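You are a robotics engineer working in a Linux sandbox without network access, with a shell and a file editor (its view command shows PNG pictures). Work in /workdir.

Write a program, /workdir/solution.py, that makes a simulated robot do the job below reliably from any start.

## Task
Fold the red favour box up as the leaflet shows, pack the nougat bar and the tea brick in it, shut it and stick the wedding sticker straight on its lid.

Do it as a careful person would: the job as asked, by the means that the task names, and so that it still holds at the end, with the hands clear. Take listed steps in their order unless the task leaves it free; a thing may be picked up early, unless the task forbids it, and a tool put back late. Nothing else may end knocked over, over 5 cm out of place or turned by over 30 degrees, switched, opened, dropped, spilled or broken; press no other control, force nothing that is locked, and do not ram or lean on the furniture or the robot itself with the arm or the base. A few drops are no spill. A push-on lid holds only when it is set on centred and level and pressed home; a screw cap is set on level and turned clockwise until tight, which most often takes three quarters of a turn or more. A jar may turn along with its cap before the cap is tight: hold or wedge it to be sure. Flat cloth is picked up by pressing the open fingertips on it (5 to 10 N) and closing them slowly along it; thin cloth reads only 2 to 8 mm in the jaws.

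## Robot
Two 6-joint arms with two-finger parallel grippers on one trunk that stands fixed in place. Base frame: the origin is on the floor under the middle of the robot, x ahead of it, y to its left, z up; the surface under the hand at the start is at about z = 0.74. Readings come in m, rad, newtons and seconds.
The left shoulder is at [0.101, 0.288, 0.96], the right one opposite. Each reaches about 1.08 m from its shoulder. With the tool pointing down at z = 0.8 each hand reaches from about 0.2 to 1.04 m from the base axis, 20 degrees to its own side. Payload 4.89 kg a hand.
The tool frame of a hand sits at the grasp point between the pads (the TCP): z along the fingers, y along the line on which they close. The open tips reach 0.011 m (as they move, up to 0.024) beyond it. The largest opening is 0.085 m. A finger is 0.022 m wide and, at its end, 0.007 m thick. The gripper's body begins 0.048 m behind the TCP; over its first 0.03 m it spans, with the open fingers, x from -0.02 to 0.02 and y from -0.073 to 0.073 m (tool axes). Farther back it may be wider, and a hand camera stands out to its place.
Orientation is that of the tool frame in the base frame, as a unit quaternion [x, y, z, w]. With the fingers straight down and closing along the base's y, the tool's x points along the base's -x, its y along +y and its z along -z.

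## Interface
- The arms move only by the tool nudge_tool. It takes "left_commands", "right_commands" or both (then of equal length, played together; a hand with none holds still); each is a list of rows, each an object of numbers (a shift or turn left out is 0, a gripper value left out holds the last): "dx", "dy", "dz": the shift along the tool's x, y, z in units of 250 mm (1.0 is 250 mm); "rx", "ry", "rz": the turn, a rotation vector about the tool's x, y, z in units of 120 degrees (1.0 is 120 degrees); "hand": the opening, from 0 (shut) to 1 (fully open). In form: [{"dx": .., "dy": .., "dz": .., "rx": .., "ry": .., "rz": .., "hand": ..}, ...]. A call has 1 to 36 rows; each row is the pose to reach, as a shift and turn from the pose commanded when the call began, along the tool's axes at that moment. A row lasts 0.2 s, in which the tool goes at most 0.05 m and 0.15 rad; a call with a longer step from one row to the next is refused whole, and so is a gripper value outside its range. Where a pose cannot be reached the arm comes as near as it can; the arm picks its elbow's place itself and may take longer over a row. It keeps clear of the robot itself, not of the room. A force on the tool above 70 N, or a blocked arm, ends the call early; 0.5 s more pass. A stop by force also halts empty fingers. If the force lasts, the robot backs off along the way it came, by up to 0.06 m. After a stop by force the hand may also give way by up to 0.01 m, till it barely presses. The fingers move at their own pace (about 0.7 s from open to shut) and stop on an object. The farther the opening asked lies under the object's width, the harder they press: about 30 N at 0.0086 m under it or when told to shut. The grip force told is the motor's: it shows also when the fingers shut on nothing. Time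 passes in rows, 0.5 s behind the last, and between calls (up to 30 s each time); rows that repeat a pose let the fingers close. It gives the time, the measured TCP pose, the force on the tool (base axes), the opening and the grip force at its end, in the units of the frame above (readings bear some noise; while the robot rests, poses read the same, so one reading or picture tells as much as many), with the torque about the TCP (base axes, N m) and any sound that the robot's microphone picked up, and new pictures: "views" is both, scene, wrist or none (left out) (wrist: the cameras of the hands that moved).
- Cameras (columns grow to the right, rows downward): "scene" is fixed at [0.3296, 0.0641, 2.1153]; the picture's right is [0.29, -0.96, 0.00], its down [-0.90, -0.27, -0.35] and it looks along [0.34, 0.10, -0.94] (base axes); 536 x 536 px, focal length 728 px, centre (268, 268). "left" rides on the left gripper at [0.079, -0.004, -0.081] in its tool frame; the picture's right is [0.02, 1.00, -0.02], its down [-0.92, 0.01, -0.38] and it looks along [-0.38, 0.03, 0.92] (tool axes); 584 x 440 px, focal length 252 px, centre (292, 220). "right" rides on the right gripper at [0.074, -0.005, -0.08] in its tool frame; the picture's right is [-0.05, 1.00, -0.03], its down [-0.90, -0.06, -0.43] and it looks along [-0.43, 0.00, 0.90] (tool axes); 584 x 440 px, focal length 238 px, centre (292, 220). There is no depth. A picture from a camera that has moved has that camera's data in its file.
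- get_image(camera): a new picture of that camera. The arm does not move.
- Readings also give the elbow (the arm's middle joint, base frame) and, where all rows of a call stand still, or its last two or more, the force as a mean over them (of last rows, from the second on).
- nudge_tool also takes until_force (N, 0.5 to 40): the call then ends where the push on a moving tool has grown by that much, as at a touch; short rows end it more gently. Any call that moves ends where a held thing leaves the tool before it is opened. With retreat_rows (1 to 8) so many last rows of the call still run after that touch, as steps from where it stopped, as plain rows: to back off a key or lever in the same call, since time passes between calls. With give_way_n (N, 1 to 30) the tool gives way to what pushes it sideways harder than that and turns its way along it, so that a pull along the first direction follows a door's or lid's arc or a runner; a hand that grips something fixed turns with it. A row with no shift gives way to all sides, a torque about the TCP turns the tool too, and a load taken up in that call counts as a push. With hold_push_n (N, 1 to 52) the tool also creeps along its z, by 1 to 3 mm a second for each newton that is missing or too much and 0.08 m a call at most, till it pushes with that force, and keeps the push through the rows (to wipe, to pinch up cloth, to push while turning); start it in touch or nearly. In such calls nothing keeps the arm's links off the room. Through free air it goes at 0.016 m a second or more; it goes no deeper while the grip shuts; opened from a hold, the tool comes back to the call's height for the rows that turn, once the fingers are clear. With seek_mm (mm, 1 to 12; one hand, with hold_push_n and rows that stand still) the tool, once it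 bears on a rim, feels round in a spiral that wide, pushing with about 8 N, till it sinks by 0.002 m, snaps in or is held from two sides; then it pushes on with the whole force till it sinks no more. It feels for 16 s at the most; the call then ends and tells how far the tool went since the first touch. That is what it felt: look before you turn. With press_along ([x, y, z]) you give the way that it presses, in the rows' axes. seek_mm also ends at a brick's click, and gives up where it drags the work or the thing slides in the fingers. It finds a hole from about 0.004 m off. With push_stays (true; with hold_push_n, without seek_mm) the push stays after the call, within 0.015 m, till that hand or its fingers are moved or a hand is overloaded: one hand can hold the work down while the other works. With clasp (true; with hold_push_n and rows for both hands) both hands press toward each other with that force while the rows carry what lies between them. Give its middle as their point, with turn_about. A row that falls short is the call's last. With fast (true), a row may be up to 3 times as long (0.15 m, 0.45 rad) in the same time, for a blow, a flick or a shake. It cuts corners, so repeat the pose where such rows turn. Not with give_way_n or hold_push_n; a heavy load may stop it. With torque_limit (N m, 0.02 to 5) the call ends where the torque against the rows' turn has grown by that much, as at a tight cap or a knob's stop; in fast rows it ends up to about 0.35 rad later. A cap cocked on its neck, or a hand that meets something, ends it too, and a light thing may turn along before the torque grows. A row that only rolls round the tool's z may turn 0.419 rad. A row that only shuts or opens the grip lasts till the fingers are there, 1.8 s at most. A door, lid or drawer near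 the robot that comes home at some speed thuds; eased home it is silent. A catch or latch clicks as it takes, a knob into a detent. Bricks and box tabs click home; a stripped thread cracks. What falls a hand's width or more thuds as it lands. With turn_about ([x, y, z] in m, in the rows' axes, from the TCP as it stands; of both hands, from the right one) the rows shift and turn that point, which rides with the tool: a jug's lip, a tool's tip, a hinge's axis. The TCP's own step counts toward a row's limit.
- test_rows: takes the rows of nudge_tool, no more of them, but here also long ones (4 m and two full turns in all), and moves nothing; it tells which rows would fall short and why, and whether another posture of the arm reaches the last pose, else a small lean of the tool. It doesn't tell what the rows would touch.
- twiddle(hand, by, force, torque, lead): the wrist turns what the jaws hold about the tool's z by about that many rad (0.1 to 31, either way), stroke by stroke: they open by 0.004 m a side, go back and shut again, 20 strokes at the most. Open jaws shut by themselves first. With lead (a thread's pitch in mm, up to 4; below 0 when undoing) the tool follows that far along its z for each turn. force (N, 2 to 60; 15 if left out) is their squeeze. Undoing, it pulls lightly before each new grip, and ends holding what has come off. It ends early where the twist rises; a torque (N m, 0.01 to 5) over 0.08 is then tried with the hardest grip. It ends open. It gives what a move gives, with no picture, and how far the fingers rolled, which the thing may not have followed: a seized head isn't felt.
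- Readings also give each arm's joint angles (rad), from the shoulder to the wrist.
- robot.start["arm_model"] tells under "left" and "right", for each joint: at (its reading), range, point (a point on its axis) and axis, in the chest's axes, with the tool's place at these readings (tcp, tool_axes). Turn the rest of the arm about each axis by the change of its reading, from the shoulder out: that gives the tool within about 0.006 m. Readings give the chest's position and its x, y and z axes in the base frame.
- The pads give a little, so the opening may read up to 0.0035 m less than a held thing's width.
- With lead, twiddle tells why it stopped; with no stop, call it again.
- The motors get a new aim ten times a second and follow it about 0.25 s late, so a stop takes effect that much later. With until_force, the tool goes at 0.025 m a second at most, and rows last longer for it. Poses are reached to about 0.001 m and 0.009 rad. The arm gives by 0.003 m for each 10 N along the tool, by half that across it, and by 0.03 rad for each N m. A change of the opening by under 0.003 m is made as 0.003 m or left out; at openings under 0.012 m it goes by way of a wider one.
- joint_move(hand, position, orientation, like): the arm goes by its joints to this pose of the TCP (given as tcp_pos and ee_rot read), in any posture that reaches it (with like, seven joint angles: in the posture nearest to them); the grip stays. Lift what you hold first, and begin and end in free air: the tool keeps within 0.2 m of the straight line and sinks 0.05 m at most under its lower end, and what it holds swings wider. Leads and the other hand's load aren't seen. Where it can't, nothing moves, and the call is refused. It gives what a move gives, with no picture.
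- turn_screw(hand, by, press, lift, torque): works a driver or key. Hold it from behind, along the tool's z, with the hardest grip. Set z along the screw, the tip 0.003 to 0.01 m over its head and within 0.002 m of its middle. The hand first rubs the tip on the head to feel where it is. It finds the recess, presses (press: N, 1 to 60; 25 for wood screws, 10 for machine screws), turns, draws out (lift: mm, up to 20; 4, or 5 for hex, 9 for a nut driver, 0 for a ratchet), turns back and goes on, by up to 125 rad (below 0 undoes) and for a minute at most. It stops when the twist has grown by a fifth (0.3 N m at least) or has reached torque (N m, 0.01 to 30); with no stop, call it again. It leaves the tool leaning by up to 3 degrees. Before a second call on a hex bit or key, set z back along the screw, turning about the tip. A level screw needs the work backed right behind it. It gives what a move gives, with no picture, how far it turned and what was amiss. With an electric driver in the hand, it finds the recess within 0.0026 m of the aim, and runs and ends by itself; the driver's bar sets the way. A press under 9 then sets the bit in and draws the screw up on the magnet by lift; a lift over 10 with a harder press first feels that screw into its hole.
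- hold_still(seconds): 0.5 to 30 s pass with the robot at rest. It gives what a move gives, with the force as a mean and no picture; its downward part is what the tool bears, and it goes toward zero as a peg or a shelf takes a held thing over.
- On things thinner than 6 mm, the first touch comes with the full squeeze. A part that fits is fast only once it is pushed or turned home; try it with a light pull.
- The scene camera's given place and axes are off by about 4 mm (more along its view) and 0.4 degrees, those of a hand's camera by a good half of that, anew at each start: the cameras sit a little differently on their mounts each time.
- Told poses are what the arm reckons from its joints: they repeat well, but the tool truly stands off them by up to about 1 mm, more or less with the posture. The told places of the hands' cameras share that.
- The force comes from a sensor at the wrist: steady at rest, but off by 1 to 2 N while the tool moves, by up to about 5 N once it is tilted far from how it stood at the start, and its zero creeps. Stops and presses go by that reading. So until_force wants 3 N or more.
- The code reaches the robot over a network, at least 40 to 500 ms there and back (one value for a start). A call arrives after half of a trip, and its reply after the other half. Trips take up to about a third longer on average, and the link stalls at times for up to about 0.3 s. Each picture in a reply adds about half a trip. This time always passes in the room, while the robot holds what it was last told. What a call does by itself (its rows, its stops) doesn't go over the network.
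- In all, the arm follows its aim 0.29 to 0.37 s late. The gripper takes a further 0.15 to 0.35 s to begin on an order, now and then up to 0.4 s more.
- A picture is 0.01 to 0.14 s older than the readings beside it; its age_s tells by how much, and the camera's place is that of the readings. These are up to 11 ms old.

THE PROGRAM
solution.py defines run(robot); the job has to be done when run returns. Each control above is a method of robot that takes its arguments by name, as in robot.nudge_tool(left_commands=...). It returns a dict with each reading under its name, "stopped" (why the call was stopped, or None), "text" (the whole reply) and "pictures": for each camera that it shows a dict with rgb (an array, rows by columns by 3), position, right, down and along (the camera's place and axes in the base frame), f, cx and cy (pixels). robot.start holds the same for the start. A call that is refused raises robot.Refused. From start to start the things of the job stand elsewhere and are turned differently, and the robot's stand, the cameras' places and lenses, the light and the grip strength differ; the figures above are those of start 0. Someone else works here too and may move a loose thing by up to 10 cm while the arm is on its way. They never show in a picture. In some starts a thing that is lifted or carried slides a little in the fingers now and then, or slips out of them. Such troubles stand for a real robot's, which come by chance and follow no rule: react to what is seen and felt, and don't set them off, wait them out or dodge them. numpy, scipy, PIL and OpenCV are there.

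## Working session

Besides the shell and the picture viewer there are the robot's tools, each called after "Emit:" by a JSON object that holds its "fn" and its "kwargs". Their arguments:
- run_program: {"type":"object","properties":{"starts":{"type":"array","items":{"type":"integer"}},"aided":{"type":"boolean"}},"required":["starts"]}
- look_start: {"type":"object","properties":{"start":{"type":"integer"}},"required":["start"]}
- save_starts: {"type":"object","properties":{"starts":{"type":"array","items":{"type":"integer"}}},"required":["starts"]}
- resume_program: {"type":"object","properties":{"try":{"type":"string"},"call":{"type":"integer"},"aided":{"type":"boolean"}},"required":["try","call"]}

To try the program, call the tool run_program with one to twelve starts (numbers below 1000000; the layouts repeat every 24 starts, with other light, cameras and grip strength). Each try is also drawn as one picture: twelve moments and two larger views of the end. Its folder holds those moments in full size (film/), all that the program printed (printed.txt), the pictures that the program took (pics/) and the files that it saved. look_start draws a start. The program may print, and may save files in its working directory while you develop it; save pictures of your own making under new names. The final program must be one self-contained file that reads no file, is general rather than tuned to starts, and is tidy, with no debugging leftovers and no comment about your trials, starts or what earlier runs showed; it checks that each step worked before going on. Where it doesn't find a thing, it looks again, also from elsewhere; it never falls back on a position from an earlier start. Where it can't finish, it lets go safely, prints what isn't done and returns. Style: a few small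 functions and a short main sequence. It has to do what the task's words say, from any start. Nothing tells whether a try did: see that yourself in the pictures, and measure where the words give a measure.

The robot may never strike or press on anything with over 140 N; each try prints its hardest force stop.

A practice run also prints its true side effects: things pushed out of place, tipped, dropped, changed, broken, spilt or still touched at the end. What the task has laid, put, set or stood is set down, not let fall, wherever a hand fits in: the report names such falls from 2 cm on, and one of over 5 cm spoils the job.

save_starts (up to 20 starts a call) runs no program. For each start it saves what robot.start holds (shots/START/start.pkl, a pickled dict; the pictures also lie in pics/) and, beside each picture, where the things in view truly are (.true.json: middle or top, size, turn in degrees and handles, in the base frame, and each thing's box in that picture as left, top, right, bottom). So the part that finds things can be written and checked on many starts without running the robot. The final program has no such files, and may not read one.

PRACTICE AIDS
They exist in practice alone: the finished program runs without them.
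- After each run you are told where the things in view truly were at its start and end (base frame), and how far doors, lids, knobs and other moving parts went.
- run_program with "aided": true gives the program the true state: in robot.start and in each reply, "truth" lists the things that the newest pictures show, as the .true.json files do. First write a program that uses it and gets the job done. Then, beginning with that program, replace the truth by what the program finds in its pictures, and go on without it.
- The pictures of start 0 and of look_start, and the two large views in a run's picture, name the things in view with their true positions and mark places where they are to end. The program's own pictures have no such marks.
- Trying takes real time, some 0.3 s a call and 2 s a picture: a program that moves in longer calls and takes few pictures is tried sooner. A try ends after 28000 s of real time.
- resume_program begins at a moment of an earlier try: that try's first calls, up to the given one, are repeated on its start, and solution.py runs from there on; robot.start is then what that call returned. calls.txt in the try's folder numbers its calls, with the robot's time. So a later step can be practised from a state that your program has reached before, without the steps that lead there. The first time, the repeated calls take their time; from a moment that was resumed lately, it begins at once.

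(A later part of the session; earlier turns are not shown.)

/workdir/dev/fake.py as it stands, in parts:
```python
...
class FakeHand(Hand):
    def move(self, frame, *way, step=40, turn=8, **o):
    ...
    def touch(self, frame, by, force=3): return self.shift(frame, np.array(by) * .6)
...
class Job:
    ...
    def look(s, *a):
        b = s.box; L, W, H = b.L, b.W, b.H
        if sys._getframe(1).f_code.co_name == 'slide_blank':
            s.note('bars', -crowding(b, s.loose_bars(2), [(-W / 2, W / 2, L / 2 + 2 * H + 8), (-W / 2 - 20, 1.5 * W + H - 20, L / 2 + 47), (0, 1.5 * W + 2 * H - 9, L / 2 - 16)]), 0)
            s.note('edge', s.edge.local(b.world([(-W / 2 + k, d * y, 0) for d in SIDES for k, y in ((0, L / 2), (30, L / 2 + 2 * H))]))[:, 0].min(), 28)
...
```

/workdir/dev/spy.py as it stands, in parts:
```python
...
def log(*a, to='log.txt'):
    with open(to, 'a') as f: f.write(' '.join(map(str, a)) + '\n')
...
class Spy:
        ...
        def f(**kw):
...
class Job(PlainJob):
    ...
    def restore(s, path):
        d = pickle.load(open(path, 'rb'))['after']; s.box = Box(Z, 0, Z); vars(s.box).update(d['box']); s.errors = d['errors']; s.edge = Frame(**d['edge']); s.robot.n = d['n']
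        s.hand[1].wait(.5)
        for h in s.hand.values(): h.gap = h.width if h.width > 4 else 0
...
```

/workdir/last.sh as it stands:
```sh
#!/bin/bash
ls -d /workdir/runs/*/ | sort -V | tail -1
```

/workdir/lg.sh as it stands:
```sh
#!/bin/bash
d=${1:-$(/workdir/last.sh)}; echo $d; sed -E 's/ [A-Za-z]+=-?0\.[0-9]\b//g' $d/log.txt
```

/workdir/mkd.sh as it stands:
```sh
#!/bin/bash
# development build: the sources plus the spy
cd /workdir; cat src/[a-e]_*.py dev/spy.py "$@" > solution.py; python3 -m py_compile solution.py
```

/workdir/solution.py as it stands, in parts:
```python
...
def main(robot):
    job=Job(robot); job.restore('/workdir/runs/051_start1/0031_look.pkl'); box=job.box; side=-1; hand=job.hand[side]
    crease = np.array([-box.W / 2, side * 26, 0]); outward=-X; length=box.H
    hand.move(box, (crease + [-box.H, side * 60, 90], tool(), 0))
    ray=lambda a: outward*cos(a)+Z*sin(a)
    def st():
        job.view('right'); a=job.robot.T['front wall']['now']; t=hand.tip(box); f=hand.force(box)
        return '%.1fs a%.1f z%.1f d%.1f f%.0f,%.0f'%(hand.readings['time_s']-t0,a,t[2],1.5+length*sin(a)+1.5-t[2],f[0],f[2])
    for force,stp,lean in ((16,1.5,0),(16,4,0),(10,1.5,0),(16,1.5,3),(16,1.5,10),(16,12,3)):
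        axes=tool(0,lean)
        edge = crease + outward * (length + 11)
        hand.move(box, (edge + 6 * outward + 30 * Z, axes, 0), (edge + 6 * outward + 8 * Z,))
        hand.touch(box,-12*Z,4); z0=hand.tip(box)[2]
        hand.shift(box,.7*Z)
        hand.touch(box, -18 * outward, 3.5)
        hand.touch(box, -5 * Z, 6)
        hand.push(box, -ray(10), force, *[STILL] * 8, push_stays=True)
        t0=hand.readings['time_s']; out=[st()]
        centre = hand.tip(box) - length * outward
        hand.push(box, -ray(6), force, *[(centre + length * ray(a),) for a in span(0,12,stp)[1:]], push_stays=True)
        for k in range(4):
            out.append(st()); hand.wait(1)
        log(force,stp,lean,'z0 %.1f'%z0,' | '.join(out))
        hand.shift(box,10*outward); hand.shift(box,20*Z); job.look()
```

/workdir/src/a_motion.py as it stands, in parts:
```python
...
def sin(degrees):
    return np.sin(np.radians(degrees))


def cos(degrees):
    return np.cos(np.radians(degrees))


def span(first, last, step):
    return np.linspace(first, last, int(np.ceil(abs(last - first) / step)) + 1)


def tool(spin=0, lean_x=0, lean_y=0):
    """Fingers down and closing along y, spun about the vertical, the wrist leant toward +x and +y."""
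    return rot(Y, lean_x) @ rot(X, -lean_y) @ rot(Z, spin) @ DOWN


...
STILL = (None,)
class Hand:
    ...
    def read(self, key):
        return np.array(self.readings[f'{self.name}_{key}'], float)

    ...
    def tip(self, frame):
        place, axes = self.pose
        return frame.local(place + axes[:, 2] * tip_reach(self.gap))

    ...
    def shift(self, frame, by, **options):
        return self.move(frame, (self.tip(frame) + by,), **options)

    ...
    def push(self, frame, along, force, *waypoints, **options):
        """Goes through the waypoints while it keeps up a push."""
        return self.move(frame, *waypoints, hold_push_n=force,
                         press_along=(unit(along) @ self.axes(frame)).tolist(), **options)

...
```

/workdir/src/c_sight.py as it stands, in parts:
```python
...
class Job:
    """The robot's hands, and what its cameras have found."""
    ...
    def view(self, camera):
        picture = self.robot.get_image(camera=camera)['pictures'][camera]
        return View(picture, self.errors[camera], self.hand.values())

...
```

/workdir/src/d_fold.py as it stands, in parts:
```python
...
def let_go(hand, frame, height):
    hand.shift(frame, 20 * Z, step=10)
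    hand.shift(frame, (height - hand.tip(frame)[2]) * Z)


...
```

Emit:
{"fn": "resume_program", "kwargs": {"try": "051_start1", "call": 31, "aided": true}}

```text
start 1: the program ran to its end; ended at 195 s after 128 calls; force stops 0; side effects: fav box is still touched; picture: runs/052_start1/film.png
truly, at the start (base frame, m): red favour box middle [0.739, -0.2, 0.733], turned -84.0 degrees; nougat bar middle [1.026, 0.049, 0.742], turned -157.0 degrees; red favour box inside top [0.744, -0.199, 0.735], turned -84.0 degrees; tea brick middle [0.793, 0.138, 0.742], turned -158.0 degrees; wedding sticker middle [0.715, -0.544, 0.806], turned -118.0 degrees; red favour box left inner wall middle [0.717, 0.001, 0.733], turned to 0.0 degrees (shut 90.0, open 0.0); red favour box left front ear middle [0.639, -0.09, 0.733], turned to -0.0 degrees (shut 90.0, open 0.0); red favour box left wall top middle [0.721, -0.034, 0.733], turned to 0.0 degrees (shut 90.0, open 0.0); red favour box left outer wall middle [0.725, -0.069, 0.733], turned to -0.0 degrees (shut 90.0, open 0.0); red favour box right front ear middle [0.665, -0.329, 0.733], turned to -0.0 degrees (shut 90.0, open 0.0); red favour box front wall middle [0.651, -0.21, 0.733], turned to 0.0 degrees (shut 90.0, open 0.0); red favour box right wall top middle [0.758, -0.366, 0.733], turned to 0.0 degrees (shut 90.0, open 0.0); red favour box right outer wall middle [0.754, -0.33, 0.733], turned to -0.0 degrees (shut 90.0, open 0.0); red favour box right inner wall middle [0.761, -0.401, 0.733], turned to 0.0 degrees (shut 90.0, open 0.0); red favour box left back ear middle [0.813, -0.07, 0.733], turned to 0.0 degrees (shut 90.0, open 0.0); label feeder middle [0.755, -0.565, 0.769],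 turned -118.0 degrees
truly, at the end (base frame, m): red favour box middle [0.742, -0.2, 0.733], turned -83.0 degrees; nougat bar middle [1.026, 0.049, 0.742], turned -157.0 degrees; red favour box inside top [0.747, -0.199, 0.735], turned -83.0 degrees; tea brick middle [0.793, 0.138, 0.742], turned -158.0 degrees; wedding sticker middle [0.715, -0.544, 0.806], turned -118.0 degrees; red favour box back wall middle [0.831, -0.19, 0.733], turned to 0.0 degrees (shut 90.0, open 0.0); red favour box front wall middle [0.654, -0.21, 0.733], turned to 0.0 degrees (shut 90.0, open 0.0); red favour box right front ear middle [0.669, -0.33, 0.733], turned to 0.0 degrees (shut 90.0, open 0.0); red favour box right outer wall middle [0.757, -0.33, 0.733], turned to 0.0 degrees (shut 90.0, open 0.0); red favour box left outer wall middle [0.727, -0.069, 0.733], turned to 0.0 degrees (shut 90.0, open 0.0); red favour box right back ear middle [0.843, -0.31, 0.733], turned to 0.0 degrees (shut 90.0, open 0.0); red favour box left back ear middle [0.816, -0.07, 0.733], turned to 0.0 degrees (shut 90.0, open 0.0); red favour box lid middle [0.918, -0.18, 0.733], turned to -0.0 degrees (shut 90.0, open 0.0); red favour box left front ear middle [0.641, -0.09, 0.733], turned to 0.0 degrees (shut 90.0, open 0.0); red favour box right wall top middle [0.761, -0.366, 0.733], turned to -0.0 degrees (shut 90.0, open 0.0); red favour box left wall top middle [0.723, -0.034, 0.733], turned to -0.0 degrees (shut 90.0, open 0.0)
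truly, parts that move: red favour box left inner wall turns from 90 (shut) to 0 (open) degrees: 0 at the start, 0 to 0 on the way, 0 at the end; red favour box left front ear turns from 90 (shut) to 0 (open) degrees: -0 at the start, -0 to -0 on the way, 0 at the end; red favour box left wall top turns from 90 (shut) to 0 (open) degrees: 0 at the start, 0 to 0 on the way, -0 at the end; red favour box left outer wall turns from 90 (shut) to 0 (open) degrees: -0 at the start, -0 to -0 on the way, 0 at the end; red favour box right front ear turns from 90 (shut) to 0 (open) degrees: -0 at the start, -0 to -0 on the way, 0 at the end; red favour box front wall turns from 90 (shut) to 0 (open) degrees: 0 at the start, 0 to 9.6 on the way, 0 at the end; red favour box right wall top turns from 90 (shut) to 0 (open) degrees: 0 at the start, 0 to 0 on the way, -0 at the end; red favour box right outer wall turns from 90 (shut) to 0 (open) degrees: -0 at the start, -0 to -0 on the way, 0 at the end
```

```bash
cd /workdir && ./lg.sh
```

```text
/workdir/runs/052_start1/
16 1.5 0 z0 -0.1 0.0s a-0.0 z0.0 d3.0 f-13,5 | 2.5s a8.9 z10.2 d2.7 f-15,-1 | 4.3s a9.0 z10.3 d2.7 f-15,0 | 6.0s a9.0 z10.3 d2.7 f-15,-0 | 7.7s a9.0 z10.3 d2.7 f-15,-0
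16 4 0 z0 0.1 0.0s a-0.0 z0.0 d3.0 f-14,7 | 1.7s a9.2 z10.3 d2.9 f-15,-1 | 3.4s a9.3 z10.5 d2.9 f-15,-1 | 5.2s a9.3 z10.5 d2.9 f-15,-1 | 6.9s a9.3 z10.5 d2.9 f-15,-1
10 1.5 0 z0 -0.1 0.0s a-0.0 z0.1 d2.9 f-10,5 | 2.5s a9.1 z10.3 d2.8 f-11,-1 | 4.3s a9.3 z10.5 d2.9 f-10,-1 | 6.0s a9.3 z10.5 d2.9 f-10,-2 | 7.8s a9.3 z10.5 d2.9 f-10,-2
16 1.5 3 z0 0.4 0.0s a0.0 z0.7 d2.3 f-15,6 | 2.6s a9.0 z11.0 d2.1 f-16,-1 | 4.3s a9.0 z11.0 d2.1 f-15,-1 | 6.1s a9.1 z11.1 d2.1 f-16,-1 | 7.8s a9.1 z11.1 d2.1 f-15,-1
16 1.5 10 z0 1.9 0.0s a0.0 z1.9 d1.1 f-15,6 | 2.5s a9.1 z12.1 d1.0 f-15,-1 | 4.2s a9.2 z12.2 d1.0 f-15,-1 | 6.0s a9.2 z12.3 d1.0 f-16,-0 | 7.7s a9.2 z12.3 d1.0 f-16,-0
16 12 3 z0 0.6 0.0s a0.0 z0.7 d2.3 f-14,5 | 1.1s a9.3 z10.8 d2.6 f-14,-0 | 2.9s a9.6 z11.3 d2.4 f-16,0 | 4.6s a9.6 z11.3 d2.4 f-16,-0 | 6.4s a9.6 z11.3 d2.4 f-16,-0
DONE 285
```

```bash
cd /workdir && cat > dev/x.py <<'E'
def main(robot):
    job=Job(robot); job.restore('/workdir/runs/051_start1/0031_look.pkl'); box=job.box; side=-1; hand=job.hand[side]
    crease = np.array([-box.W / 2, side * 26, 0]); outward=-X; length=box.H
    hand.move(box, (crease + [-box.H, side * 60, 90], tool(), 0))
    ray=lambda a: outward*cos(a)+Z*sin(a)
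    def st():
        job.view('right'); a=job.robot.T['front wall']['now']; t=hand.tip(box); f=hand.force(box)
        return 'a%.1f d%.1f F%.0f T%.1f'%(a,1.5-(t-11*outward-crease-1.5*Z)@ray(a+90),f@ray(a),-f@ray(a+90))
    for force,arcs in ((16,((0,12,1.5,6),(12,22,3,22))),(16,((0,12,1.5,6),(12,22,3,12))),(16,((0,22,3,11),)),(10,((0,22,3,11),)),(16,((0,12,1.5,6),(12,32,3,22))),(16,((0,12,3,6),*[(a,a+3,1.5,a) for a in range(12,36,3)]))):
        axes=tool()
        edge = crease + outward * (length + 11)
        hand.move(box, (edge + 6 * outward + 30 * Z, axes, 0), (edge + 6 * outward + 8 * Z,))
        hand.touch(box,-12*Z,4); z0=hand.tip(box)[2]
        hand.shift(box,.7*Z)
        hand.touch(box, -18 * outward, 3.5)
        hand.touch(box, -5 * Z, 6)
        hand.push(box, -ray(10), force, *[STILL] * 8, push_stays=True)
        out=[]
        centre = hand.tip(box) - length * outward
        for a0,a1,stp,d in arcs:
            hand.push(box, -ray(d), force, *[(centre + length * ray(a),) for a in span(a0,a1,stp)[1:]], push_stays=True)
            out.append(st())
        hand.shift(box,20*outward); hand.shift(box,20*Z); out.append(st())
        log(force,' | '.join(out))
        if job.robot.T['front wall']['now']>1: break
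E
./mkd.sh dev/x.py
```

```text
(no output)
```

Emit:
{"fn": "resume_program", "kwargs": {"try": "051_start1", "call": 31, "aided": true}}

```text
start 1: the program ran to its end; ended at 100 s after 28 calls; force stops 0; side effects: fav box is still touched; picture: runs/053_start1/film.png
truly, at the start (base frame, m): red favour box middle [0.739, -0.2, 0.733], turned -84.0 degrees; nougat bar middle [1.026, 0.049, 0.742], turned -157.0 degrees; red favour box inside top [0.744, -0.199, 0.735], turned -84.0 degrees; tea brick middle [0.793, 0.138, 0.742], turned -158.0 degrees; wedding sticker middle [0.715, -0.544, 0.806], turned -118.0 degrees; red favour box left inner wall middle [0.717, 0.001, 0.733], turned to 0.0 degrees (shut 90.0, open 0.0); red favour box left front ear middle [0.639, -0.09, 0.733], turned to -0.0 degrees (shut 90.0, open 0.0); red favour box left wall top middle [0.721, -0.034, 0.733], turned to 0.0 degrees (shut 90.0, open 0.0); red favour box left outer wall middle [0.725, -0.069, 0.733], turned to -0.0 degrees (shut 90.0, open 0.0); red favour box right front ear middle [0.665, -0.329, 0.733], turned to -0.0 degrees (shut 90.0, open 0.0); red favour box front wall middle [0.651, -0.21, 0.733], turned to 0.0 degrees (shut 90.0, open 0.0); red favour box right wall top middle [0.758, -0.366, 0.733], turned to 0.0 degrees (shut 90.0, open 0.0); red favour box right outer wall middle [0.754, -0.33, 0.733], turned to -0.0 degrees (shut 90.0, open 0.0); red favour box right inner wall middle [0.761, -0.401, 0.733], turned to 0.0 degrees (shut 90.0, open 0.0); red favour box left back ear middle [0.813, -0.07, 0.733], turned to 0.0 degrees (shut 90.0, open 0.0); label feeder middle [0.755, -0.565, 0.769], turned -118.0 degrees
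truly, at the end (base frame, m): red favour box middle [0.743, -0.199, 0.733], turned -83.0 degrees; nougat bar middle [1.026, 0.049, 0.742], turned -157.0 degrees; red favour box inside top [0.747, -0.199, 0.735], turned -83.0 degrees; tea brick middle [0.793, 0.138, 0.742], turned -158.0 degrees; wedding sticker middle [0.715, -0.544, 0.806], turned -118.0 degrees; red favour box back wall middle [0.832, -0.189, 0.733], turned to 0.0 degrees (shut 90.0, open 0.0); red favour box front wall middle [0.654, -0.21, 0.735], turned to 2.8 degrees (shut 90.0, open 0.0); red favour box right front ear middle [0.669, -0.329, 0.735], turned to 0.0 degrees (shut 90.0, open 0.0); red favour box right outer wall middle [0.758, -0.33, 0.733], turned to 0.2 degrees (shut 90.0, open 0.0); red favour box left outer wall middle [0.728, -0.069, 0.733], turned to 0.2 degrees (shut 90.0, open 0.0); red favour box right back ear middle [0.844, -0.309, 0.733], turned to 0.1 degrees (shut 90.0, open 0.0); red favour box left back ear middle [0.816, -0.07, 0.733], turned to 0.1 degrees (shut 90.0, open 0.0); red favour box lid middle [0.918, -0.179, 0.733], turned to -0.1 degrees (shut 90.0, open 0.0); red favour box left front ear middle [0.642, -0.09, 0.735], turned to 0.0 degrees (shut 90.0, open 0.0); red favour box right wall top middle [0.762, -0.365, 0.733], turned to -0.0 degrees (shut 90.0, open 0.0); red favour box left wall top middle [0.724, -0.034, 0.733], turned to 0.0 degrees (shut 90.0, open 0.0)
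truly, parts that move: red favour box left inner wall turns from 90 (shut) to 0 (open) degrees: 0 at the start, 0 to 0 on the way, 0 at the end; red favour box left front ear turns from 90 (shut) to 0 (open) degrees: -0 at the start, -0 to -0 on the way, 0 at the end; red favour box left wall top turns from 90 (shut) to 0 (open) degrees: 0 at the start, 0 to 0 on the way, 0 at the end; red favour box left outer wall turns from 90 (shut) to 0 (open) degrees: -0 at the start, -0 to 0.2 on the way, 0.2 at the end; red favour box right front ear turns from 90 (shut) to 0 (open) degrees: -0 at the start, -0 to -0 on the way, 0 at the end; red favour box front wall turns from 90 (shut) to 0 (open) degrees: 0 at the start, 0 to 8.9 on the way, 2.8 at the end; red favour box right wall top turns from 90 (shut) to 0 (open) degrees: 0 at the start, 0 to 0 on the way, -0 at the end; red favour box right outer wall turns from 90 (shut) to 0 (open) degrees: -0 at the start, -0 to 0.2 on the way, 0.2 at the end
```

```bash
cd /workdir && ./lg.sh
```

```text
/workdir/runs/053_start1/
16 a8.9 d2.7 F15 T3.3 | a0.0 d-21.3 F1 T0.1 | a0.0 d-40.0 F-0 T0.2
16 a7.9 d1.7 F13 T2.7 | a2.8 d-20.2 F-0 T-0.2 | a2.8 d-39.0 F0 T0.1
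DONE 68
```

```bash
cd /workdir && cat > dev/x.py <<'E'
def main(robot):
    job=Job(robot); job.restore('/workdir/runs/051_start1/0031_look.pkl'); box=job.box; side=-1; hand=job.hand[side]
    crease = np.array([-box.W / 2, side * 26, 0]); outward=-X; length=box.H
    hand.move(box, (crease + [-box.H, side * 60, 90], tool(), 0))
    ray=lambda a: outward*cos(a)+Z*sin(a)
    def st():
        job.view('right'); a=job.robot.T['front wall']['now']; t=hand.tip(box); f=hand.force(box)
        return 'a%.1f d%.1f F%.0f T%.1f'%(a,1.5-(t-11*outward-crease-1.5*Z)@ray(a+90),f@ray(a),-f@ray(a+90))
    def prep(force=16):
        edge = crease + outward * (length + 11)
        hand.move(box, (edge + 6 * outward + 30 * Z, tool(), 0), (edge + 6 * outward + 8 * Z,))
        hand.touch(box,-12*Z,4)
        hand.shift(box,.7*Z)
        hand.touch(box, -18 * outward, 3.5)
        hand.touch(box, -5 * Z, 6)
        hand.push(box, -ray(10), force, *[STILL] * 8, push_stays=True)
        return hand.tip(box) - length * outward
    prep(); log(hand.readings['text'][:600]); out=[st()]
    for k in range(3):
        hand.push(box, -ray(10), 16, STILL, push_stays=True); out.append(st())
    hand.move(box,STILL); out.append(st())
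    hand.move(box,STILL,STILL,STILL); out.append(st())
    log(*out,)
    hand.shift(box,20*outward); hand.shift(box,20*Z)
    centre=prep(); out=[]
    for a0 in range(0,72,6):
        hand.move(box,*[(centre + length * ray(a),) for a in span(a0,a0+6,3)[1:]]); out.append(st())
    hand.shift(box,20*Z); out.append(st())
    log(' | '.join(out))
E
./mkd.sh dev/x.py
```

```text
(no output)
```

Emit:
{"fn": "resume_program", "kwargs": {"try": "051_start1", "call": 31, "aided": true}}

```text
start 1: the program ran to its end; ended at 112 s after 53 calls; force stops 0; side effects: fav box is still touched; picture: runs/054_start1/film.png
truly, at the start (base frame, m): red favour box middle [0.739, -0.2, 0.733], turned -84.0 degrees; nougat bar middle [1.026, 0.049, 0.742], turned -157.0 degrees; red favour box inside top [0.744, -0.199, 0.735], turned -84.0 degrees; tea brick middle [0.793, 0.138, 0.742], turned -158.0 degrees; wedding sticker middle [0.715, -0.544, 0.806], turned -118.0 degrees; red favour box left inner wall middle [0.717, 0.001, 0.733], turned to 0.0 degrees (shut 90.0, open 0.0); red favour box left front ear middle [0.639, -0.09, 0.733], turned to -0.0 degrees (shut 90.0, open 0.0); red favour box left wall top middle [0.721, -0.034, 0.733], turned to 0.0 degrees (shut 90.0, open 0.0); red favour box left outer wall middle [0.725, -0.069, 0.733], turned to -0.0 degrees (shut 90.0, open 0.0); red favour box right front ear middle [0.665, -0.329, 0.733], turned to -0.0 degrees (shut 90.0, open 0.0); red favour box front wall middle [0.651, -0.21, 0.733], turned to 0.0 degrees (shut 90.0, open 0.0); red favour box right wall top middle [0.758, -0.366, 0.733], turned to 0.0 degrees (shut 90.0, open 0.0); red favour box right outer wall middle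 [0.754, -0.33, 0.733], turned to -0.0 degrees (shut 90.0, open 0.0); red favour box right inner wall middle [0.761, -0.401, 0.733], turned to 0.0 degrees (shut 90.0, open 0.0); red favour box left back ear middle [0.813, -0.07, 0.733], turned to 0.0 degrees (shut 90.0, open 0.0); label feeder middle [0.755, -0.565, 0.769], turned -118.0 degrees
truly, at the end (base frame, m): red favour box middle [0.74, -0.2, 0.733], turned -84.0 degrees; nougat bar middle [1.026, 0.049, 0.742], turned -157.0 degrees; red favour box inside top [0.744, -0.199, 0.735], turned -84.0 degrees; tea brick middle [0.793, 0.138, 0.742], turned -158.0 degrees; wedding sticker middle [0.715, -0.544, 0.806], turned -118.0 degrees; red favour box back wall middle [0.829, -0.19, 0.733], turned to 0.0 degrees (shut 90.0, open 0.0); red favour box front wall middle [0.652, -0.21, 0.735], turned to 3.0 degrees (shut 90.0, open 0.0); red favour box right outer wall middle [0.755, -0.331, 0.733], turned to 0.0 degrees (shut 90.0, open 0.0); red favour box left outer wall middle [0.725, -0.069, 0.733], turned to 0.0 degrees (shut 90.0, open 0.0); red favour box right front ear middle [0.666, -0.33, 0.735], turned to 0.0 degrees (shut 90.0, open 0.0); red favour box right back ear middle [0.841, -0.31, 0.733], turned to 0.0 degrees (shut 90.0, open 0.0); red favour box left back ear middle [0.814, -0.07, 0.733], turned to 0.0 degrees (shut 90.0, open 0.0); red favour box lid middle [0.916, -0.18, 0.733], turned to -0.0 degrees (shut 90.0, open 0.0); red favour box left front ear middle [0.639, -0.09, 0.735], turned to -0.0 degrees (shut 90.0, open 0.0); red favour box right wall top middle [0.759, -0.366, 0.733], turned to -0.0 degrees (shut 90.0, open 0.0); red favour box left wall top middle [0.722, -0.034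, 0.733], turned to -0.0 degrees (shut 90.0, open 0.0)
truly, parts that move: red favour box left inner wall turns from 90 (shut) to 0 (open) degrees: 0 at the start, 0 to 0 on the way, 0 at the end; red favour box left front ear turns from 90 (shut) to 0 (open) degrees: -0 at the start, -0 to -0 on the way, -0 at the end; red favour box left wall top turns from 90 (shut) to 0 (open) degrees: 0 at the start, 0 to 0 on the way, -0 at the end; red favour box left outer wall turns from 90 (shut) to 0 (open) degrees: -0 at the start, -0 to -0 on the way, 0 at the end; red favour box right front ear turns from 90 (shut) to 0 (open) degrees: -0 at the start, -0 to -0 on the way, 0 at the end; red favour box front wall turns from 90 (shut) to 0 (open) degrees: 0 at the start, 0 to 18.6 on the way, 3 at the end; red favour box right wall top turns from 90 (shut) to 0 (open) degrees: 0 at the start, 0 to 0 on the way, -0 at the end; red favour box right outer wall turns from 90 (shut) to 0 (open) degrees: -0 at the start, -0 to -0 on the way, 0 at the end
```

```bash
cd /workdir && ./lg.sh
```

```text
/workdir/runs/054_start1/
time_s: 77.4
left_tcp_pos: [0.7583, -0.2008, 0.7567]
left_ee_rot: [0.635, 0.706, -0.208, 0.235]
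left_ft_force: [-4.5, 1.1, 51.1]
left_mean force: [-4.46, 0.94, 51.13]
left_still pressing with: 52
left_ft_torque: [0.05, 0.48, -0.01]
left_gripper_width: 0.0521
left_grasp_force: 13.0
left_joint angles: [0.449, 1.194, 0.0, 0.925, 2.492, 1.042, -0.913]
left_elbow: [0.4131, 0.242, 1.1169]
right_tcp_pos: [0.6113, -0.2393, 0.7558]
right_ee_rot: [-0.058, 0.998, 0.001, -0.005]
right_ft_force: [-13.3, -1.4, 5.8]
right_mean force: [-12.79, -1.44, 5.53]
right_still pressing with: 16
right_ft_torque: [-0.11
a-0.0 d3.0 F13 T-5.8 a-0.0 d2.9 F15 T-6.6 a-0.0 d2.9 F15 T-6.6 a-0.0 d2.9 F15 T-6.5 a-0.0 d2.9 F15 T-6.5 a-0.0 d3.0 F14 T-6.3
a3.1 d3.3 F14 T1.8 | a12.1 d2.5 F10 T3.8 | a18.6 d2.5 F11 T5.0 | a3.0 d-22.3 F0 T0.0 | a3.0 d-25.4 F-0 T-0.3 | a3.0 d-32.3 F-0 T0.2 | a3.0 d-37.5 F0 T0.3 | a3.0 d-42.4 F-0 T0.5 | a3.0 d-46.8 F0 T0.1 | a3.0 d-51.9 F0 T0.3 | a3.0 d-54.0 F1 T0.0 | a3.0 d-57.1 F0 T0.1 | a3.0 d-76.5 F0 T0.3
DONE 111
```

```bash
cd /workdir && ls runs | tr '\n' ' '; cat dev/e1.py dev/e2.py | cut -c1-220; for r in runs/00[3-6]*; do echo $r; head -c 1500 $r/printed.txt $r/log.txt 2>/dev/null; done
```

```text
003_start0 004_start22 005_start22 006_start22 007_start22 008_start22 009_start22 010_start22 011_start22 012_start22 013_start22 014_start22 015_start22 016_start22 017_start22 018_start22 019_start7 020_start7 021_start7 022_start7 023_start7 024_start7 025_start7 026_start7 027_start7 028_start7 029_start7 030_start7 031_start7 032_start7 033_start7 034_start7 035_start7 036_start7 037_start7 038_start7 039_start7 040_start7 041_start7 042_start7 043_start7 044_start8 045_start8 046_start8 047_start8 048_start8 049_start8 050_start8 051_start1 051_start4 051_start5 052_start1 053_start1 054_start1 def run(robot):
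    G = Rig(robot)
    print(type(robot.start['truth']))
    b = G.truth['red favour box']; c = np.array(b['centre'])
    D = axes(-Z, Y)
    Dv = rot(Y, 22) @ D
    o = G.go('right', [0.6, -0.3, 1.0], D)
    print(o['text']); print(o.keys())
    G.go('left', c + [0.10, 0, 0.25], Dv)
    G.pic('left')
    G.go('left', c + [0.22, 0, 0.12], Dv)
    G.pic('left')
    G.go('left', c + [0.03, 0, 0.12], Dv)
    G.pic('left')
    G.go('left', c + [0.03, 0.16, 0.05], Dv)
    G.pic('left')
    G.go('left', c + [0.25, 0.1, 0.2], rot(Y, -35) @ D)
    G.pic('left')
    o = G.go('left', [0.5, 0.45, 1.0], D)
    print(o['text'])
    st = np.array(G.truth['wedding sticker']['centre'])
    G.go('right', st + [-0.10, 0.03, 0.03], axes([1, -.3, -.5], -Y) )
    G.pic('right')
    G.pic('scene')
    o = G.go('right', st + [-0.02, -0.15, 0.02], axes([0, 1, -.2], X) )
    print(o['text'])
    G.pic('right')
    G.pic('scene')
    for k, v in G.truth.items(): print(v)
def run(robot):
    G = Rig(robot); B = Box(G)
    RL = rot(X, -25) @ rot(Z, -90) @ DOWN; RR = rot(X, 15) @ DOWN
    H = .063
    xe = -B.W / 2 - H
    off = (-.011, 0, TIP); oo = (0, 0, .011)
    y = -.025
    G.move(left=[B.tip((0, .08, .04), RL, .085)], right=[B.tip((xe - .01, y, .05), RR, 0, off)])
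    press(G, B, 'left', 0, .08, RL, 40, oo); rep(G, B, 'press')
    G.move(right=[B.tip((xe - .005, y, -.008), RR, 0, off)] * 3); rep(G, B, 'down')
    for d in (.002,):
        G.move(right=[B.tip((xe + d, y, -.008), RR, 0, off)] * 3); rep(G, B, f'in {d}')
    r = H - .002
    for a in (6, 12, 20, 30, 40, 50, 60):
        G.move(right=[B.tip((-B.W / 2 - r * np.cos(np.radians(a)), y, r * np.sin(np.radians(a)) - .008), RR, 0, off)] * 3, step=.003); rep(G, B, f'arc {a}', ['right'] if a>30 else [])
    for x in (-.02, -.002):
        G.move(right=[B.tip((-B.W / 2 + x, y, .035), RR, 0, off)] * 3, step=.01); rep(G, B, f'x {x}', ['right'])
    G.move(right=[B.tip((xe - .02, y, .025), RR, 0, off)] * 3); rep(G, B, f'back', ['right'])
    G.move(left=[B.tip((0, .08, .03), RL), B.tip((0, .155, .03), RL)])
    press(G, B, 'left', 0, .155, RL, 45, oo); rep(G, B, 'press')
    y = .02
    for a in (90, 105, 120, 135, 150, 165):
        arc = [B.tip((-B.W / 2 - (.05 * np.cos(t) + .003 * np.sin(t)), y, .05 * np.sin(t) - .003 * np.cos(t) + .0015), RR, 0, off) for t in np.radians(np.arange(90, a + 1, 5))]
        G.move(right=[B.tip((xe - .01, y, .03), RR, 0, off), B.tip((xe + .03, y, .04), RR, 0, off)] + arc + arc[-1:] * 2, step=.01); rep(G, B, f'a {a}', ['left'])
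        G.move(right=arc[::-1] + [B.tip((xe - .02, y, .04), RR, 0, off)] * 3); rep(G, B, f'back', ['left'])
    robot.hold_still(seconds=20); rep(G, B, f'later', ['right', 'scene', 'left'])
runs/003_start0
==> runs/003_start0/printed.txt <==
<class 'list'>
time_s: 1.9
left_tcp_pos: [0.4645, 0.405, 1.0461]
left_ee_rot: [0.0, 1.0, 0.0, 0.0]
left_ft_force: [0.2, 0.0, -0.1]
left_ft_torque: [-0.03, 0.03, 0.0]
left_gripper_width: 0.0852
left_grasp_force: 0.0
left_joint angles: [-0.3, -0.239, 0.0, 2.028, 1.787, 1.571, -0.3]
left_elbow: [-0.034, 0.3831, 1.3729]
right_tcp_pos: [0.5996, -0.3, 0.9997]
right_ee_rot: [0.0, 1.0, 0.001, 0.001]
right_ft_force: [0.5, 0.1, 0.3]
right_ft_torque: [-0.02, 0.07, -0.01]
right_gripper_width: 0.0852
right_grasp_force: 0.1
right_joint angles: [-0.026, 0.162, 0.0, 1.766, 1.93, 1.569, -0.026]
right_elbow: [0.1289, -0.415, 1.379]
right joints allow a turn about the tool's z of: [2.967, -2.967]
chest position: [0.0001, 0.0001, 0.96]
chest axes: [[1.0, -0.0001, 0.0], [0.0001, 1.0, 0.0], [0.0, 0.0, 1.0]]
dict_keys(['stopped', 'text', 'time_s', 'left_tcp_pos', 'left_ee_rot', 'left_ft_force', 'left_ft_torque', 'left_gripper_width', 'left_grasp_force', 'left_joint angles', 'left_elbow', 'right_tcp_pos', 'right_ee_rot', 'right_ft_force', 'right_ft_torque', 'right_gripper_width', 'right_grasp_force', 'right_joint angles', 'right_elbow', "right joints allow a turn about the tool's z of", 'chest position', 'chest axes', 'truth', 'pictures'])
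time_s: 15.4
left_tcp_pos: [0.3773, 0.4527, 1.1144]
left_ee_rot: [-0.001, 1.0, -0.003, 0.012]
left_ft_force: [0.1, 0.2, -0.1]
left_ft_torque: [-0.02, 0.04, -0.01]
left_gripper_width: 0.0852
left_grasp_force: 0.0
left_joint angles: [-0.552, -0.511, 0.0, 2.021, 1.52runs/004_start22
==> runs/004_start22/printed.txt <==
Traceback (most recent call last):
  File "solution.py", line 97, in run
    H = 2 * np.linalg.norm(np.array(T['front wall']['centre']) - T['front wall']['pivot']); print('H', H, B.L, B.W)
                                    ~^^^^^^^^^^^^^^
KeyError: 'front wall'
runs/005_start22
==> runs/005_start22/printed.txt <==
H 0.06334824385884741 0.185 0.114
above l:[29.6 59.7 29.9] f[ 0.5 -0.  -1.6] g0.0 r:[-141.4  -33.5   52.3] f[-0.3 -0.2  2.1] g0.0 
  stopped: stopped in row 12 (left hand): the force on the tool changed by as much as was asked; the commanded pose now lies on the row's line, as far along as the tool got
touch l:[29.5 59.8  5.1] f[ 0.7  0.4 -0.5] g0.0 r:[-141.3  -33.7   52.5] f[-0.3  0.   1.8] g0.0 
press l:[31.  56.7  3.3] f[-2.4  7.5 17.5] g0.0 r:[-141.7  -33.7   52.8] f[-0.5  0.1  2. ] g0.0 B=0.0 F=0.0 Lbe=0.0 Lfe=0.0 Li=-0.0 Lo=0.0 Lt=-0.0 Lw=0.0 Rfe=0.0 Ro=0.0 box=([2.0, -3.0, 1.0], -11.0, 0) lid=-0.0
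sp_force: 33.7
right_joint angles: [0.309, 0.536, 0.0, 1.88, 2.588, 1.265, 0.529]
right_elbow: [0.265, -0.3471, 1.325]
left joints allow a turn about the tool's z of: [2.967, -2.967]
chest position: [-0.0004, 0.0001, 0.96]
chest axes: [[1.0, 0.0, 0.0005], [0.0, 1.0, -0.0001], [-0.0005, 0.0001, 1.0]]
down l:[31.1 56.5  3.2] f[-2.6  7.3 19.2] g0.0 r:[-136.4  -33.4   -1.3] f[0.3 0.2 2.4] g0.0 
down l:[31.1 56.5  3.2] f[-2.8  7.1 19.5] g0.0 r:[-137.3  -33.5    2.6] f[-0.  -0.4  1.2] g0.0 
in -0.002 l:[31.1 56.4  3.2] f[-2.7  6.7 19.7] g0.0 r:[-133.9  -33.7    3.2] f[-0.6  0.1  1.7] g0.0 
in -0.001 l:[31.1 56.4  3.2] f[-2.6  6.8 19.5] g0.0 r:[-133.1  -33.6    2.4] f[-0.8 -0.1  1.8] g0.0 
in 0 l:[31.1 56.4  3.2] f[-2.5  7.1 19.8] g0.0 r:[-132.2  -34.     2.9] f[-1.  -0.2  1.3] g0.0 
in 0.001 l:[31.2 56.3  3.2] f[-2.2  6.5 19.7] g0.0 r:[-130.5  -33.4    3.2] f[-2.1 -0.1  1.7] g0.0 
runs/006_start22
==> runs/006_start22/printed.txt <==

==> runs/006_start22/log.txt <==
  stopped: stopped in row 5 (left hand): the force on the tool changed by as much
press l:[30.1 59.9  3.2] f[-9.9  0.3 31. ] g0.0 r:[-142.1  -40.4   50.4] f[-0.9 -0.3  2.2] g0.0 
down l:[30.1 59.9  3.2] f[-10.2   0.4  31.2] g0.0 r:[-136.4  -40.2   -8. ] f[-0.7  0.8  2.7] g0.0 
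in 0 l:[30.4 60.   3.2] f[-8.6 -0.  30.5] g0.0 r:[-131.9  -40.2   -8.1] f[-2.9  0.3  2.3] g0.0 
in 0.002 l:[30.9 60.2  3.3] f[-6.3 -0.1 30. ] g0.0 r:[-130.3  -40.4   -8.6] f[-5.6 -1.2  3.9] g0.0 
in 0.004 l:[31.4 60.3  3.3] f[-4.8  0.2 29.7] g0.0 r:[-129.7  -40.6   -8.5] f[-6.2 -1.3  2.8] g0.0 
arc 6 l:[31.9 60.3  3.4] f[-4.1 -0.1 29.2] g0.0 r:[-129.1  -41.    -3.1] f[-5.6 -1.6  0.7] g0.0 B=0.0 F=4.3 Lbe=0.0 Lfe=0.0 Li=-0.0 Lo=0.0 Lt=-0.0 Lw=0.0 Rfe=0.0 Ro=0.0 box=([3.0, 1.0, 1.0], -11.0, 0) lid=-0.0
arc 12 l:[32.  60.3  3.4] f[-4.  -0.1 29.7] g0.0 r:[-128.3  -40.4    2.5] f[-6.1 -1.8 -0.3] g0.0 B=0.0 F=9.1 Lbe=0.0 Lfe=0.0 Li=-0.0 Lo=0.0 Lt=-0.0 Lw=0.0 Rfe=0.0 Ro=0.0 box=([3.0, -0.0, 1.0], -11.0, 0) lid=-0.0
arc 20 l:[32.4 60.3  3.4] f[-2.6 -0.4 28.9] g0.0 r:[-125.8  -40.7   10.1] f[-6.5 -2.9 -1.1] g0.0 B=0.0 F=15.3 Lbe=0.0 Lfe=0.0 Li=-0.0 Lo=0.0 Lt=-0.0 Lw=0.0 Rfe=0.0 Ro=0.0 box=([4.0, -0.0, 1.0], -10.0, 0) lid=-0.0
arc 30 l:[32.4 60.4  3.2] f[-1.9 -0.4 29.2] g0.0 r:[-121.6  -40.7   20. ] f[-7.3 -2.8  0. ] g0.0 B=0.0 F=24.4 Lbe=0.0 Lfe=0.0 Li=-0.0 Lo=0.0 Lt=-0.0 Lw=0.0 Rfe=0.0 Ro=-0.0 box=([4.0, -0.0, 1.0], -10.0, 0) lid=-0.0
arc 40 l:[32.7 60.4  3.2] f[-0.1 -0.4 28.2] g0.0 r:[-116.5  -41.4   28.6] f[-
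```

```bash
cd /workdir && cat > dev/x.py <<'E'
def main(robot):
    job=Job(robot); job.restore('/workdir/runs/051_start1/0031_look.pkl'); box=job.box; side=-1; hand=job.hand[side]
    crease = np.array([-box.W / 2, side * 26, 0]); outward=-X; length=box.H
    hand.move(box, (crease + [-box.H, side * 60, 90], tool(), 0))
    ray=lambda a: outward*cos(a)+Z*sin(a)
    def st():
        t=hand.tip(box); f=hand.force(box); a=np.degrees(np.arcsin(t[2]/length))
        return 'a%.0f F%.1f T%.1f g%.0f'%(a,f@ray(a),-f@ray(a+90),hand.width)
    def prep(axes,gap,off,force=16):
        edge = crease + outward * (length + off)
        up=gap/2*abs(axes[2,1])
        hand.move(box, (edge + 6 * outward + 30 * Z, axes, gap), (edge + 6 * outward + (8+up) * Z,))
        hand.touch(box,-12*Z,4); z=hand.tip(box)[2]-up
        hand.shift(box,.7*Z)
        hand.touch(box, -18 * outward, 3.5)
        hand.touch(box, -5 * Z, 6)
        hand.push(box, -ray(10), force, *[STILL] * 8, push_stays=True)
        log('z',z)
        return hand.tip(box) - length * outward
    for axes,gap,off in ((tool(),0,11),(tool(),40,11),(tool(90,-9),30,-15),(tool(90,-20),0,3)):
        centre=prep(axes,gap,off); out=[st()]
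        hand.move(box,*[(centre + length * ray(a),) for a in span(0,14,2)[1:]]); out.append(st())
        for k in range(9):
            hand.shift(box,.4*ray(12)); out.append(st())
            if abs(hand.force(box)[0])<1.5: break
        log(' | '.join(out))
        hand.shift(box,10*outward); hand.shift(box,20*Z); job.look()
    let_go(job.hand[1],box,150); job.hand[1].shift(box,200*Y)
    for force,gap in ((8,0),(20,0),(15,70)):
        hand.move(box,((0,0,50),tool(),gap),((0,0,12),)); hand.touch(box,-15*Z); hand.push(box,-Z,force,*[STILL]*4,push_stays=True)
        hand.push(box,-Z,force,(hand.tip(box)-15*X,),step=3,push_stays=True); log(hand.tip(box),hand.force(box)); hand.shift(box,40*Z); job.look()
E
./mkd.sh dev/x.py
```

```text
(no output)
```

Emit:
{"fn": "resume_program", "kwargs": {"try": "051_start1", "call": 31, "aided": true}}

```text
start 1: the program ran to its end; ended at 181 s after 93 calls; force stops 0; side effects: none; picture: runs/055_start1/film.png
truly, at the start (base frame, m): red favour box middle [0.739, -0.2, 0.733], turned -84.0 degrees; nougat bar middle [1.026, 0.049, 0.742], turned -157.0 degrees; red favour box inside top [0.744, -0.199, 0.735], turned -84.0 degrees; tea brick middle [0.793, 0.138, 0.742], turned -158.0 degrees; wedding sticker middle [0.715, -0.544, 0.806], turned -118.0 degrees; red favour box left inner wall middle [0.717, 0.001, 0.733], turned to 0.0 degrees (shut 90.0, open 0.0); red favour box left front ear middle [0.639, -0.09, 0.733], turned to -0.0 degrees (shut 90.0, open 0.0); red favour box left wall top middle [0.721, -0.034, 0.733], turned to 0.0 degrees (shut 90.0, open 0.0); red favour box left outer wall middle [0.725, -0.069, 0.733], turned to -0.0 degrees (shut 90.0, open 0.0); red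 favour box right front ear middle [0.665, -0.329, 0.733], turned to -0.0 degrees (shut 90.0, open 0.0); red favour box front wall middle [0.651, -0.21, 0.733], turned to 0.0 degrees (shut 90.0, open 0.0); red favour box right wall top middle [0.758, -0.366, 0.733], turned to 0.0 degrees (shut 90.0, open 0.0); red favour box right outer wall middle [0.754, -0.33, 0.733], turned to -0.0 degrees (shut 90.0, open 0.0); red favour box right inner wall middle [0.761, -0.401, 0.733], turned to 0.0 degrees (shut 90.0, open 0.0); red favour box left back ear middle [0.813, -0.07, 0.733], turned to 0.0 degrees (shut 90.0, open 0.0); label feeder middle [0.755, -0.565, 0.769], turned -118.0 degrees
truly, at the end (base frame, m): red favour box middle [0.708, -0.204, 0.733], turned -84.0 degrees; nougat bar middle [1.026, 0.049, 0.742], turned -157.0 degrees; red favour box inside top [0.712, -0.203, 0.735], turned -84.0 degrees; tea brick middle [0.793, 0.138, 0.742], turned -158.0 degrees; wedding sticker middle [0.715, -0.544, 0.806], turned -118.0 degrees; red favour box back wall middle [0.796, -0.193, 0.733], turned to -0.0 degrees (shut 90.0, open 0.0); red favour box front wall middle [0.619, -0.214, 0.733], turned to 0.0 degrees (shut 90.0, open 0.0); red favour box right outer wall middle [0.722, -0.334, 0.733], turned to 0.0 degrees (shut 90.0, open 0.0); red favour box left outer wall middle [0.693, -0.073, 0.733], turned to 0.0 degrees (shut 90.0, open 0.0); red favour box right back ear middle [0.808, -0.313, 0.733], turned to 0.0 degrees (shut 90.0, open 0.0); red favour box right front ear middle [0.634, -0.333, 0.733], turned to 0.0 degrees (shut 90.0, open 0.0); red favour box left back ear middle [0.781, -0.074, 0.733], turned to 0.0 degrees (shut 90.0, open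 0.0); red favour box left front ear middle [0.607, -0.094, 0.733], turned to 0.0 degrees (shut 90.0, open 0.0); red favour box left inner wall middle [0.685, -0.003, 0.733], turned to -0.0 degrees (shut 90.0, open 0.0); red favour box right wall top middle [0.726, -0.369, 0.733], turned to -0.0 degrees (shut 90.0, open 0.0); red favour box left wall top middle [0.689, -0.038, 0.733], turned to -0.0 degrees (shut 90.0, open 0.0)
truly, parts that move: red favour box left inner wall turns from 90 (shut) to 0 (open) degrees: 0 at the start, 0 to 0 on the way, -0 at the end; red favour box left front ear turns from 90 (shut) to 0 (open) degrees: -0 at the start, -0 to -0 on the way, 0 at the end; red favour box left wall top turns from 90 (shut) to 0 (open) degrees: 0 at the start, 0 to 0 on the way, -0 at the end; red favour box left outer wall turns from 90 (shut) to 0 (open) degrees: -0 at the start, -0 to -0 on the way, 0 at the end; red favour box right front ear turns from 90 (shut) to 0 (open) degrees: -0 at the start, -0 to -0 on the way, 0 at the end; red favour box front wall turns from 90 (shut) to 0 (open) degrees: 0 at the start, 0 to 11.9 on the way, 0 at the end; red favour box right wall top turns from 90 (shut) to 0 (open) degrees: 0 at the start, 0 to 0 on the way, -0 at the end; red favour box right outer wall turns from 90 (shut) to 0 (open) degrees: -0 at the start, -0 to -0 on the way, 0 at the end
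```

```bash
cd /workdir && ./lg.sh
```

```text
/workdir/runs/055_start1/
z 0.1000969839976733
a0 F13.4 T-5.8 g0 | a11 F11.1 T3.7 g0 | a11 F11.2 T4.0 g0 | a12 F9.4 T3.3 g0 | a12 F9.2 T3.2 g0 | a14 F-0.1 T0.4 g0
z 0.09458933011035242
a0 F15.8 T-6.8 g40 | a11 F10.9 T3.7 g40 | a11 F10.8 T4.0 g40 | a11 F9.2 T3.9 g40 | a11 F9.3 T3.7 g40 | a11 F9.0 T3.8 g40 | a12 F5.7 T3.8 g40 | a12 F5.8 T3.9 g40 | a13 F4.5 T3.4 g40 | a14 F0.3 T0.3 g40
z 0.8674118126743631
a5 F5.6 T-7.9 g30 | a16 F0.2 T0.3 g30 | a16 F0.2 T0.3 g30
z 1.4595026121702401
a3 F7.3 T-9.7 g0 | a14 F0.9 T0.0 g0 | a14 F0.7 T0.1 g0
[-14.   -0.1   2.7] [2.7 1.2 7.9]
#107 main mv -11,1/-0  
[-10.9   0.    2.8] [ 6.1 -0.2 18.9]
#115 main mv -9,-0/0  
[-10.6  -0.2   2.1] [ 5.8  0.4 15.1]
#124 main mv -12,0/-0  
DONE 208
```

```bash
cd /workdir && python3 - <<'E'
s=open('dev/x.py').read()
i=s.index("    for axes,gap,off in")
s=s[:i]+'''    for axes,gap,off in ((tool(),0,11),(tool(),30,11))*2:
        centre=prep(axes,gap,off,18); out=[]
        for k in range(6):
            hand.move(box,*[(centre + length * ray(a),) for a in (3,5,7,10,13,16,13,10,7,10,13,16,13,10,7,10,13,16)[2*(k>0):]]); out.append(st())
            if abs(hand.force(box)[0])<1.5: break
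        log(' | '.join(out))
        hand.shift(box,10*outward); hand.shift(box,20*Z); job.look()
    centre=prep(tool(),30,11,18); out=[]
    for a0 in range(0,72,6):
        hand.move(box,*[(centre + length * ray(a),) for a in span(a0,a0+6,3)[1:]]); out.append(st())
    hand.shift(box,20*Z); job.look()
    log(' | '.join(out))
'''
s=s.replace("        log('z',z)\n","")
open('dev/x.py','w').write(s)
E
./mkd.sh dev/x.py
```

```text
(no output)
```

Emit:
{"fn": "resume_program", "kwargs": {"try": "051_start1", "call": 31, "aided": true}}

```text
start 1: the program ran to its end; ended at 219 s after 87 calls; force stops 0; side effects: fav box is still touched; picture: runs/056_start1/film.png
truly, at the start (base frame, m): red favour box middle [0.739, -0.2, 0.733], turned -84.0 degrees; nougat bar middle [1.026, 0.049, 0.742], turned -157.0 degrees; red favour box inside top [0.744, -0.199, 0.735], turned -84.0 degrees; tea brick middle [0.793, 0.138, 0.742], turned -158.0 degrees; wedding sticker middle [0.715, -0.544, 0.806], turned -118.0 degrees; red favour box left inner wall middle [0.717, 0.001, 0.733], turned to 0.0 degrees (shut 90.0, open 0.0); red favour box left front ear middle [0.639, -0.09, 0.733], turned to -0.0 degrees (shut 90.0, open 0.0); red favour box left wall top middle [0.721, -0.034, 0.733], turned to 0.0 degrees (shut 90.0, open 0.0); red favour box left outer wall middle [0.725, -0.069, 0.733], turned to -0.0 degrees (shut 90.0, open 0.0); red favour box right front ear middle [0.665, -0.329, 0.733], turned to -0.0 degrees (shut 90.0, open 0.0); red favour box front wall middle [0.651, -0.21, 0.733], turned to 0.0 degrees (shut 90.0, open 0.0); red favour box right wall top middle [0.758, -0.366, 0.733], turned to 0.0 degrees (shut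 90.0, open 0.0); red favour box right outer wall middle [0.754, -0.33, 0.733], turned to -0.0 degrees (shut 90.0, open 0.0); red favour box right inner wall middle [0.761, -0.401, 0.733], turned to 0.0 degrees (shut 90.0, open 0.0); red favour box left back ear middle [0.813, -0.07, 0.733], turned to 0.0 degrees (shut 90.0, open 0.0); label feeder middle [0.755, -0.565, 0.769], turned -118.0 degrees
truly, at the end (base frame, m): red favour box middle [0.742, -0.2, 0.733], turned -83.0 degrees; nougat bar middle [1.026, 0.049, 0.742], turned -157.0 degrees; red favour box inside top [0.747, -0.199, 0.735], turned -83.0 degrees; tea brick middle [0.793, 0.138, 0.742], turned -158.0 degrees; wedding sticker middle [0.715, -0.544, 0.806], turned -118.0 degrees; red favour box back wall middle [0.831, -0.19, 0.733], turned to 0.0 degrees (shut 90.0, open 0.0); red favour box front wall middle [0.66, -0.21, 0.751], turned to 34.6 degrees (shut 90.0, open 0.0); red favour box right front ear middle [0.674, -0.329, 0.751], turned to -0.0 degrees (shut 90.0, open 0.0); red favour box right outer wall middle [0.757, -0.33, 0.733], turned to 0.0 degrees (shut 90.0, open 0.0); red favour box left outer wall middle [0.727, -0.069, 0.733], turned to 0.0 degrees (shut 90.0, open 0.0); red favour box right back ear middle [0.843, -0.31, 0.733], turned to 0.0 degrees (shut 90.0, open 0.0); red favour box left back ear middle [0.815, -0.07, 0.733], turned to 0.0 degrees (shut 90.0, open 0.0); red favour box left front ear middle [0.646, -0.09, 0.751], turned to -0.0 degrees (shut 90.0, open 0.0); red favour box lid middle [0.918, -0.179, 0.733], turned to -0.0 degrees (shut 90.0, open 0.0); red favour box right wall top middle [0.762, -0.366, 0.733], turned to -0.0 degrees (shut 90.0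, open 0.0); red favour box left wall top middle [0.723, -0.034, 0.733], turned to -0.0 degrees (shut 90.0, open 0.0)
truly, parts that move: red favour box left inner wall turns from 90 (shut) to 0 (open) degrees: 0 at the start, 0 to 0 on the way, 0 at the end; red favour box left front ear turns from 90 (shut) to 0 (open) degrees: -0 at the start, -0 to -0 on the way, -0 at the end; red favour box left wall top turns from 90 (shut) to 0 (open) degrees: 0 at the start, 0 to 0 on the way, -0 at the end; red favour box left outer wall turns from 90 (shut) to 0 (open) degrees: -0 at the start, -0 to -0 on the way, 0 at the end; red favour box right front ear turns from 90 (shut) to 0 (open) degrees: -0 at the start, -0 to -0 on the way, -0 at the end; red favour box front wall turns from 90 (shut) to 0 (open) degrees: 0 at the start, 0 to 73.5 on the way, 34.6 at the end; red favour box right wall top turns from 90 (shut) to 0 (open) degrees: 0 at the start, 0 to 0 on the way, -0 at the end; red favour box right outer wall turns from 90 (shut) to 0 (open) degrees: -0 at the start, -0 to -0 on the way, 0 at the end
```

```bash
cd /workdir && ./lg.sh
```

```text
/workdir/runs/056_start1/
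a13 F13.0 T4.0 g0 | a18 F0.1 T0.6 g0
a13 F13.1 T4.4 g30 | a16 F12.7 T4.7 g30 | a17 F10.6 T4.6 g30 | a16 F7.9 T3.4 g30 | a18 F0.1 T-0.2 g30
a13 F16.1 T3.4 g0 | a17 F12.6 T4.9 g0 | a16 F11.3 T4.0 g0 | a16 F9.1 T4.1 g0 | a16 F6.9 T4.0 g0 | a18 F-0.4 T-0.0 g0
a13 F14.9 T3.2 g30 | a17 F12.6 T4.3 g30 | a16 F8.9 T4.0 g30 | a16 F5.4 T4.1 g30 | a17 F3.4 T4.2 g30 | a16 F3.1 T3.9 g30
#96 main | F=5
#118 main | F=35
a3 F13.8 T0.5 g30 | a13 F9.7 T2.3 g30 | a18 F6.0 T4.6 g30 | a25 F2.3 T4.0 g30 | a30 F2.4 T4.3 g30 | a36 F3.3 T4.4 g30 | a43 F3.0 T3.8 g30 | a49 F2.6 T4.0 g30 | a55 F2.6 T4.0 g30 | a61 F0.7 T3.8 g30 | a68 F1.2 T4.3 g30 | a73 F2.4 T3.6 g30
DONE 291
```

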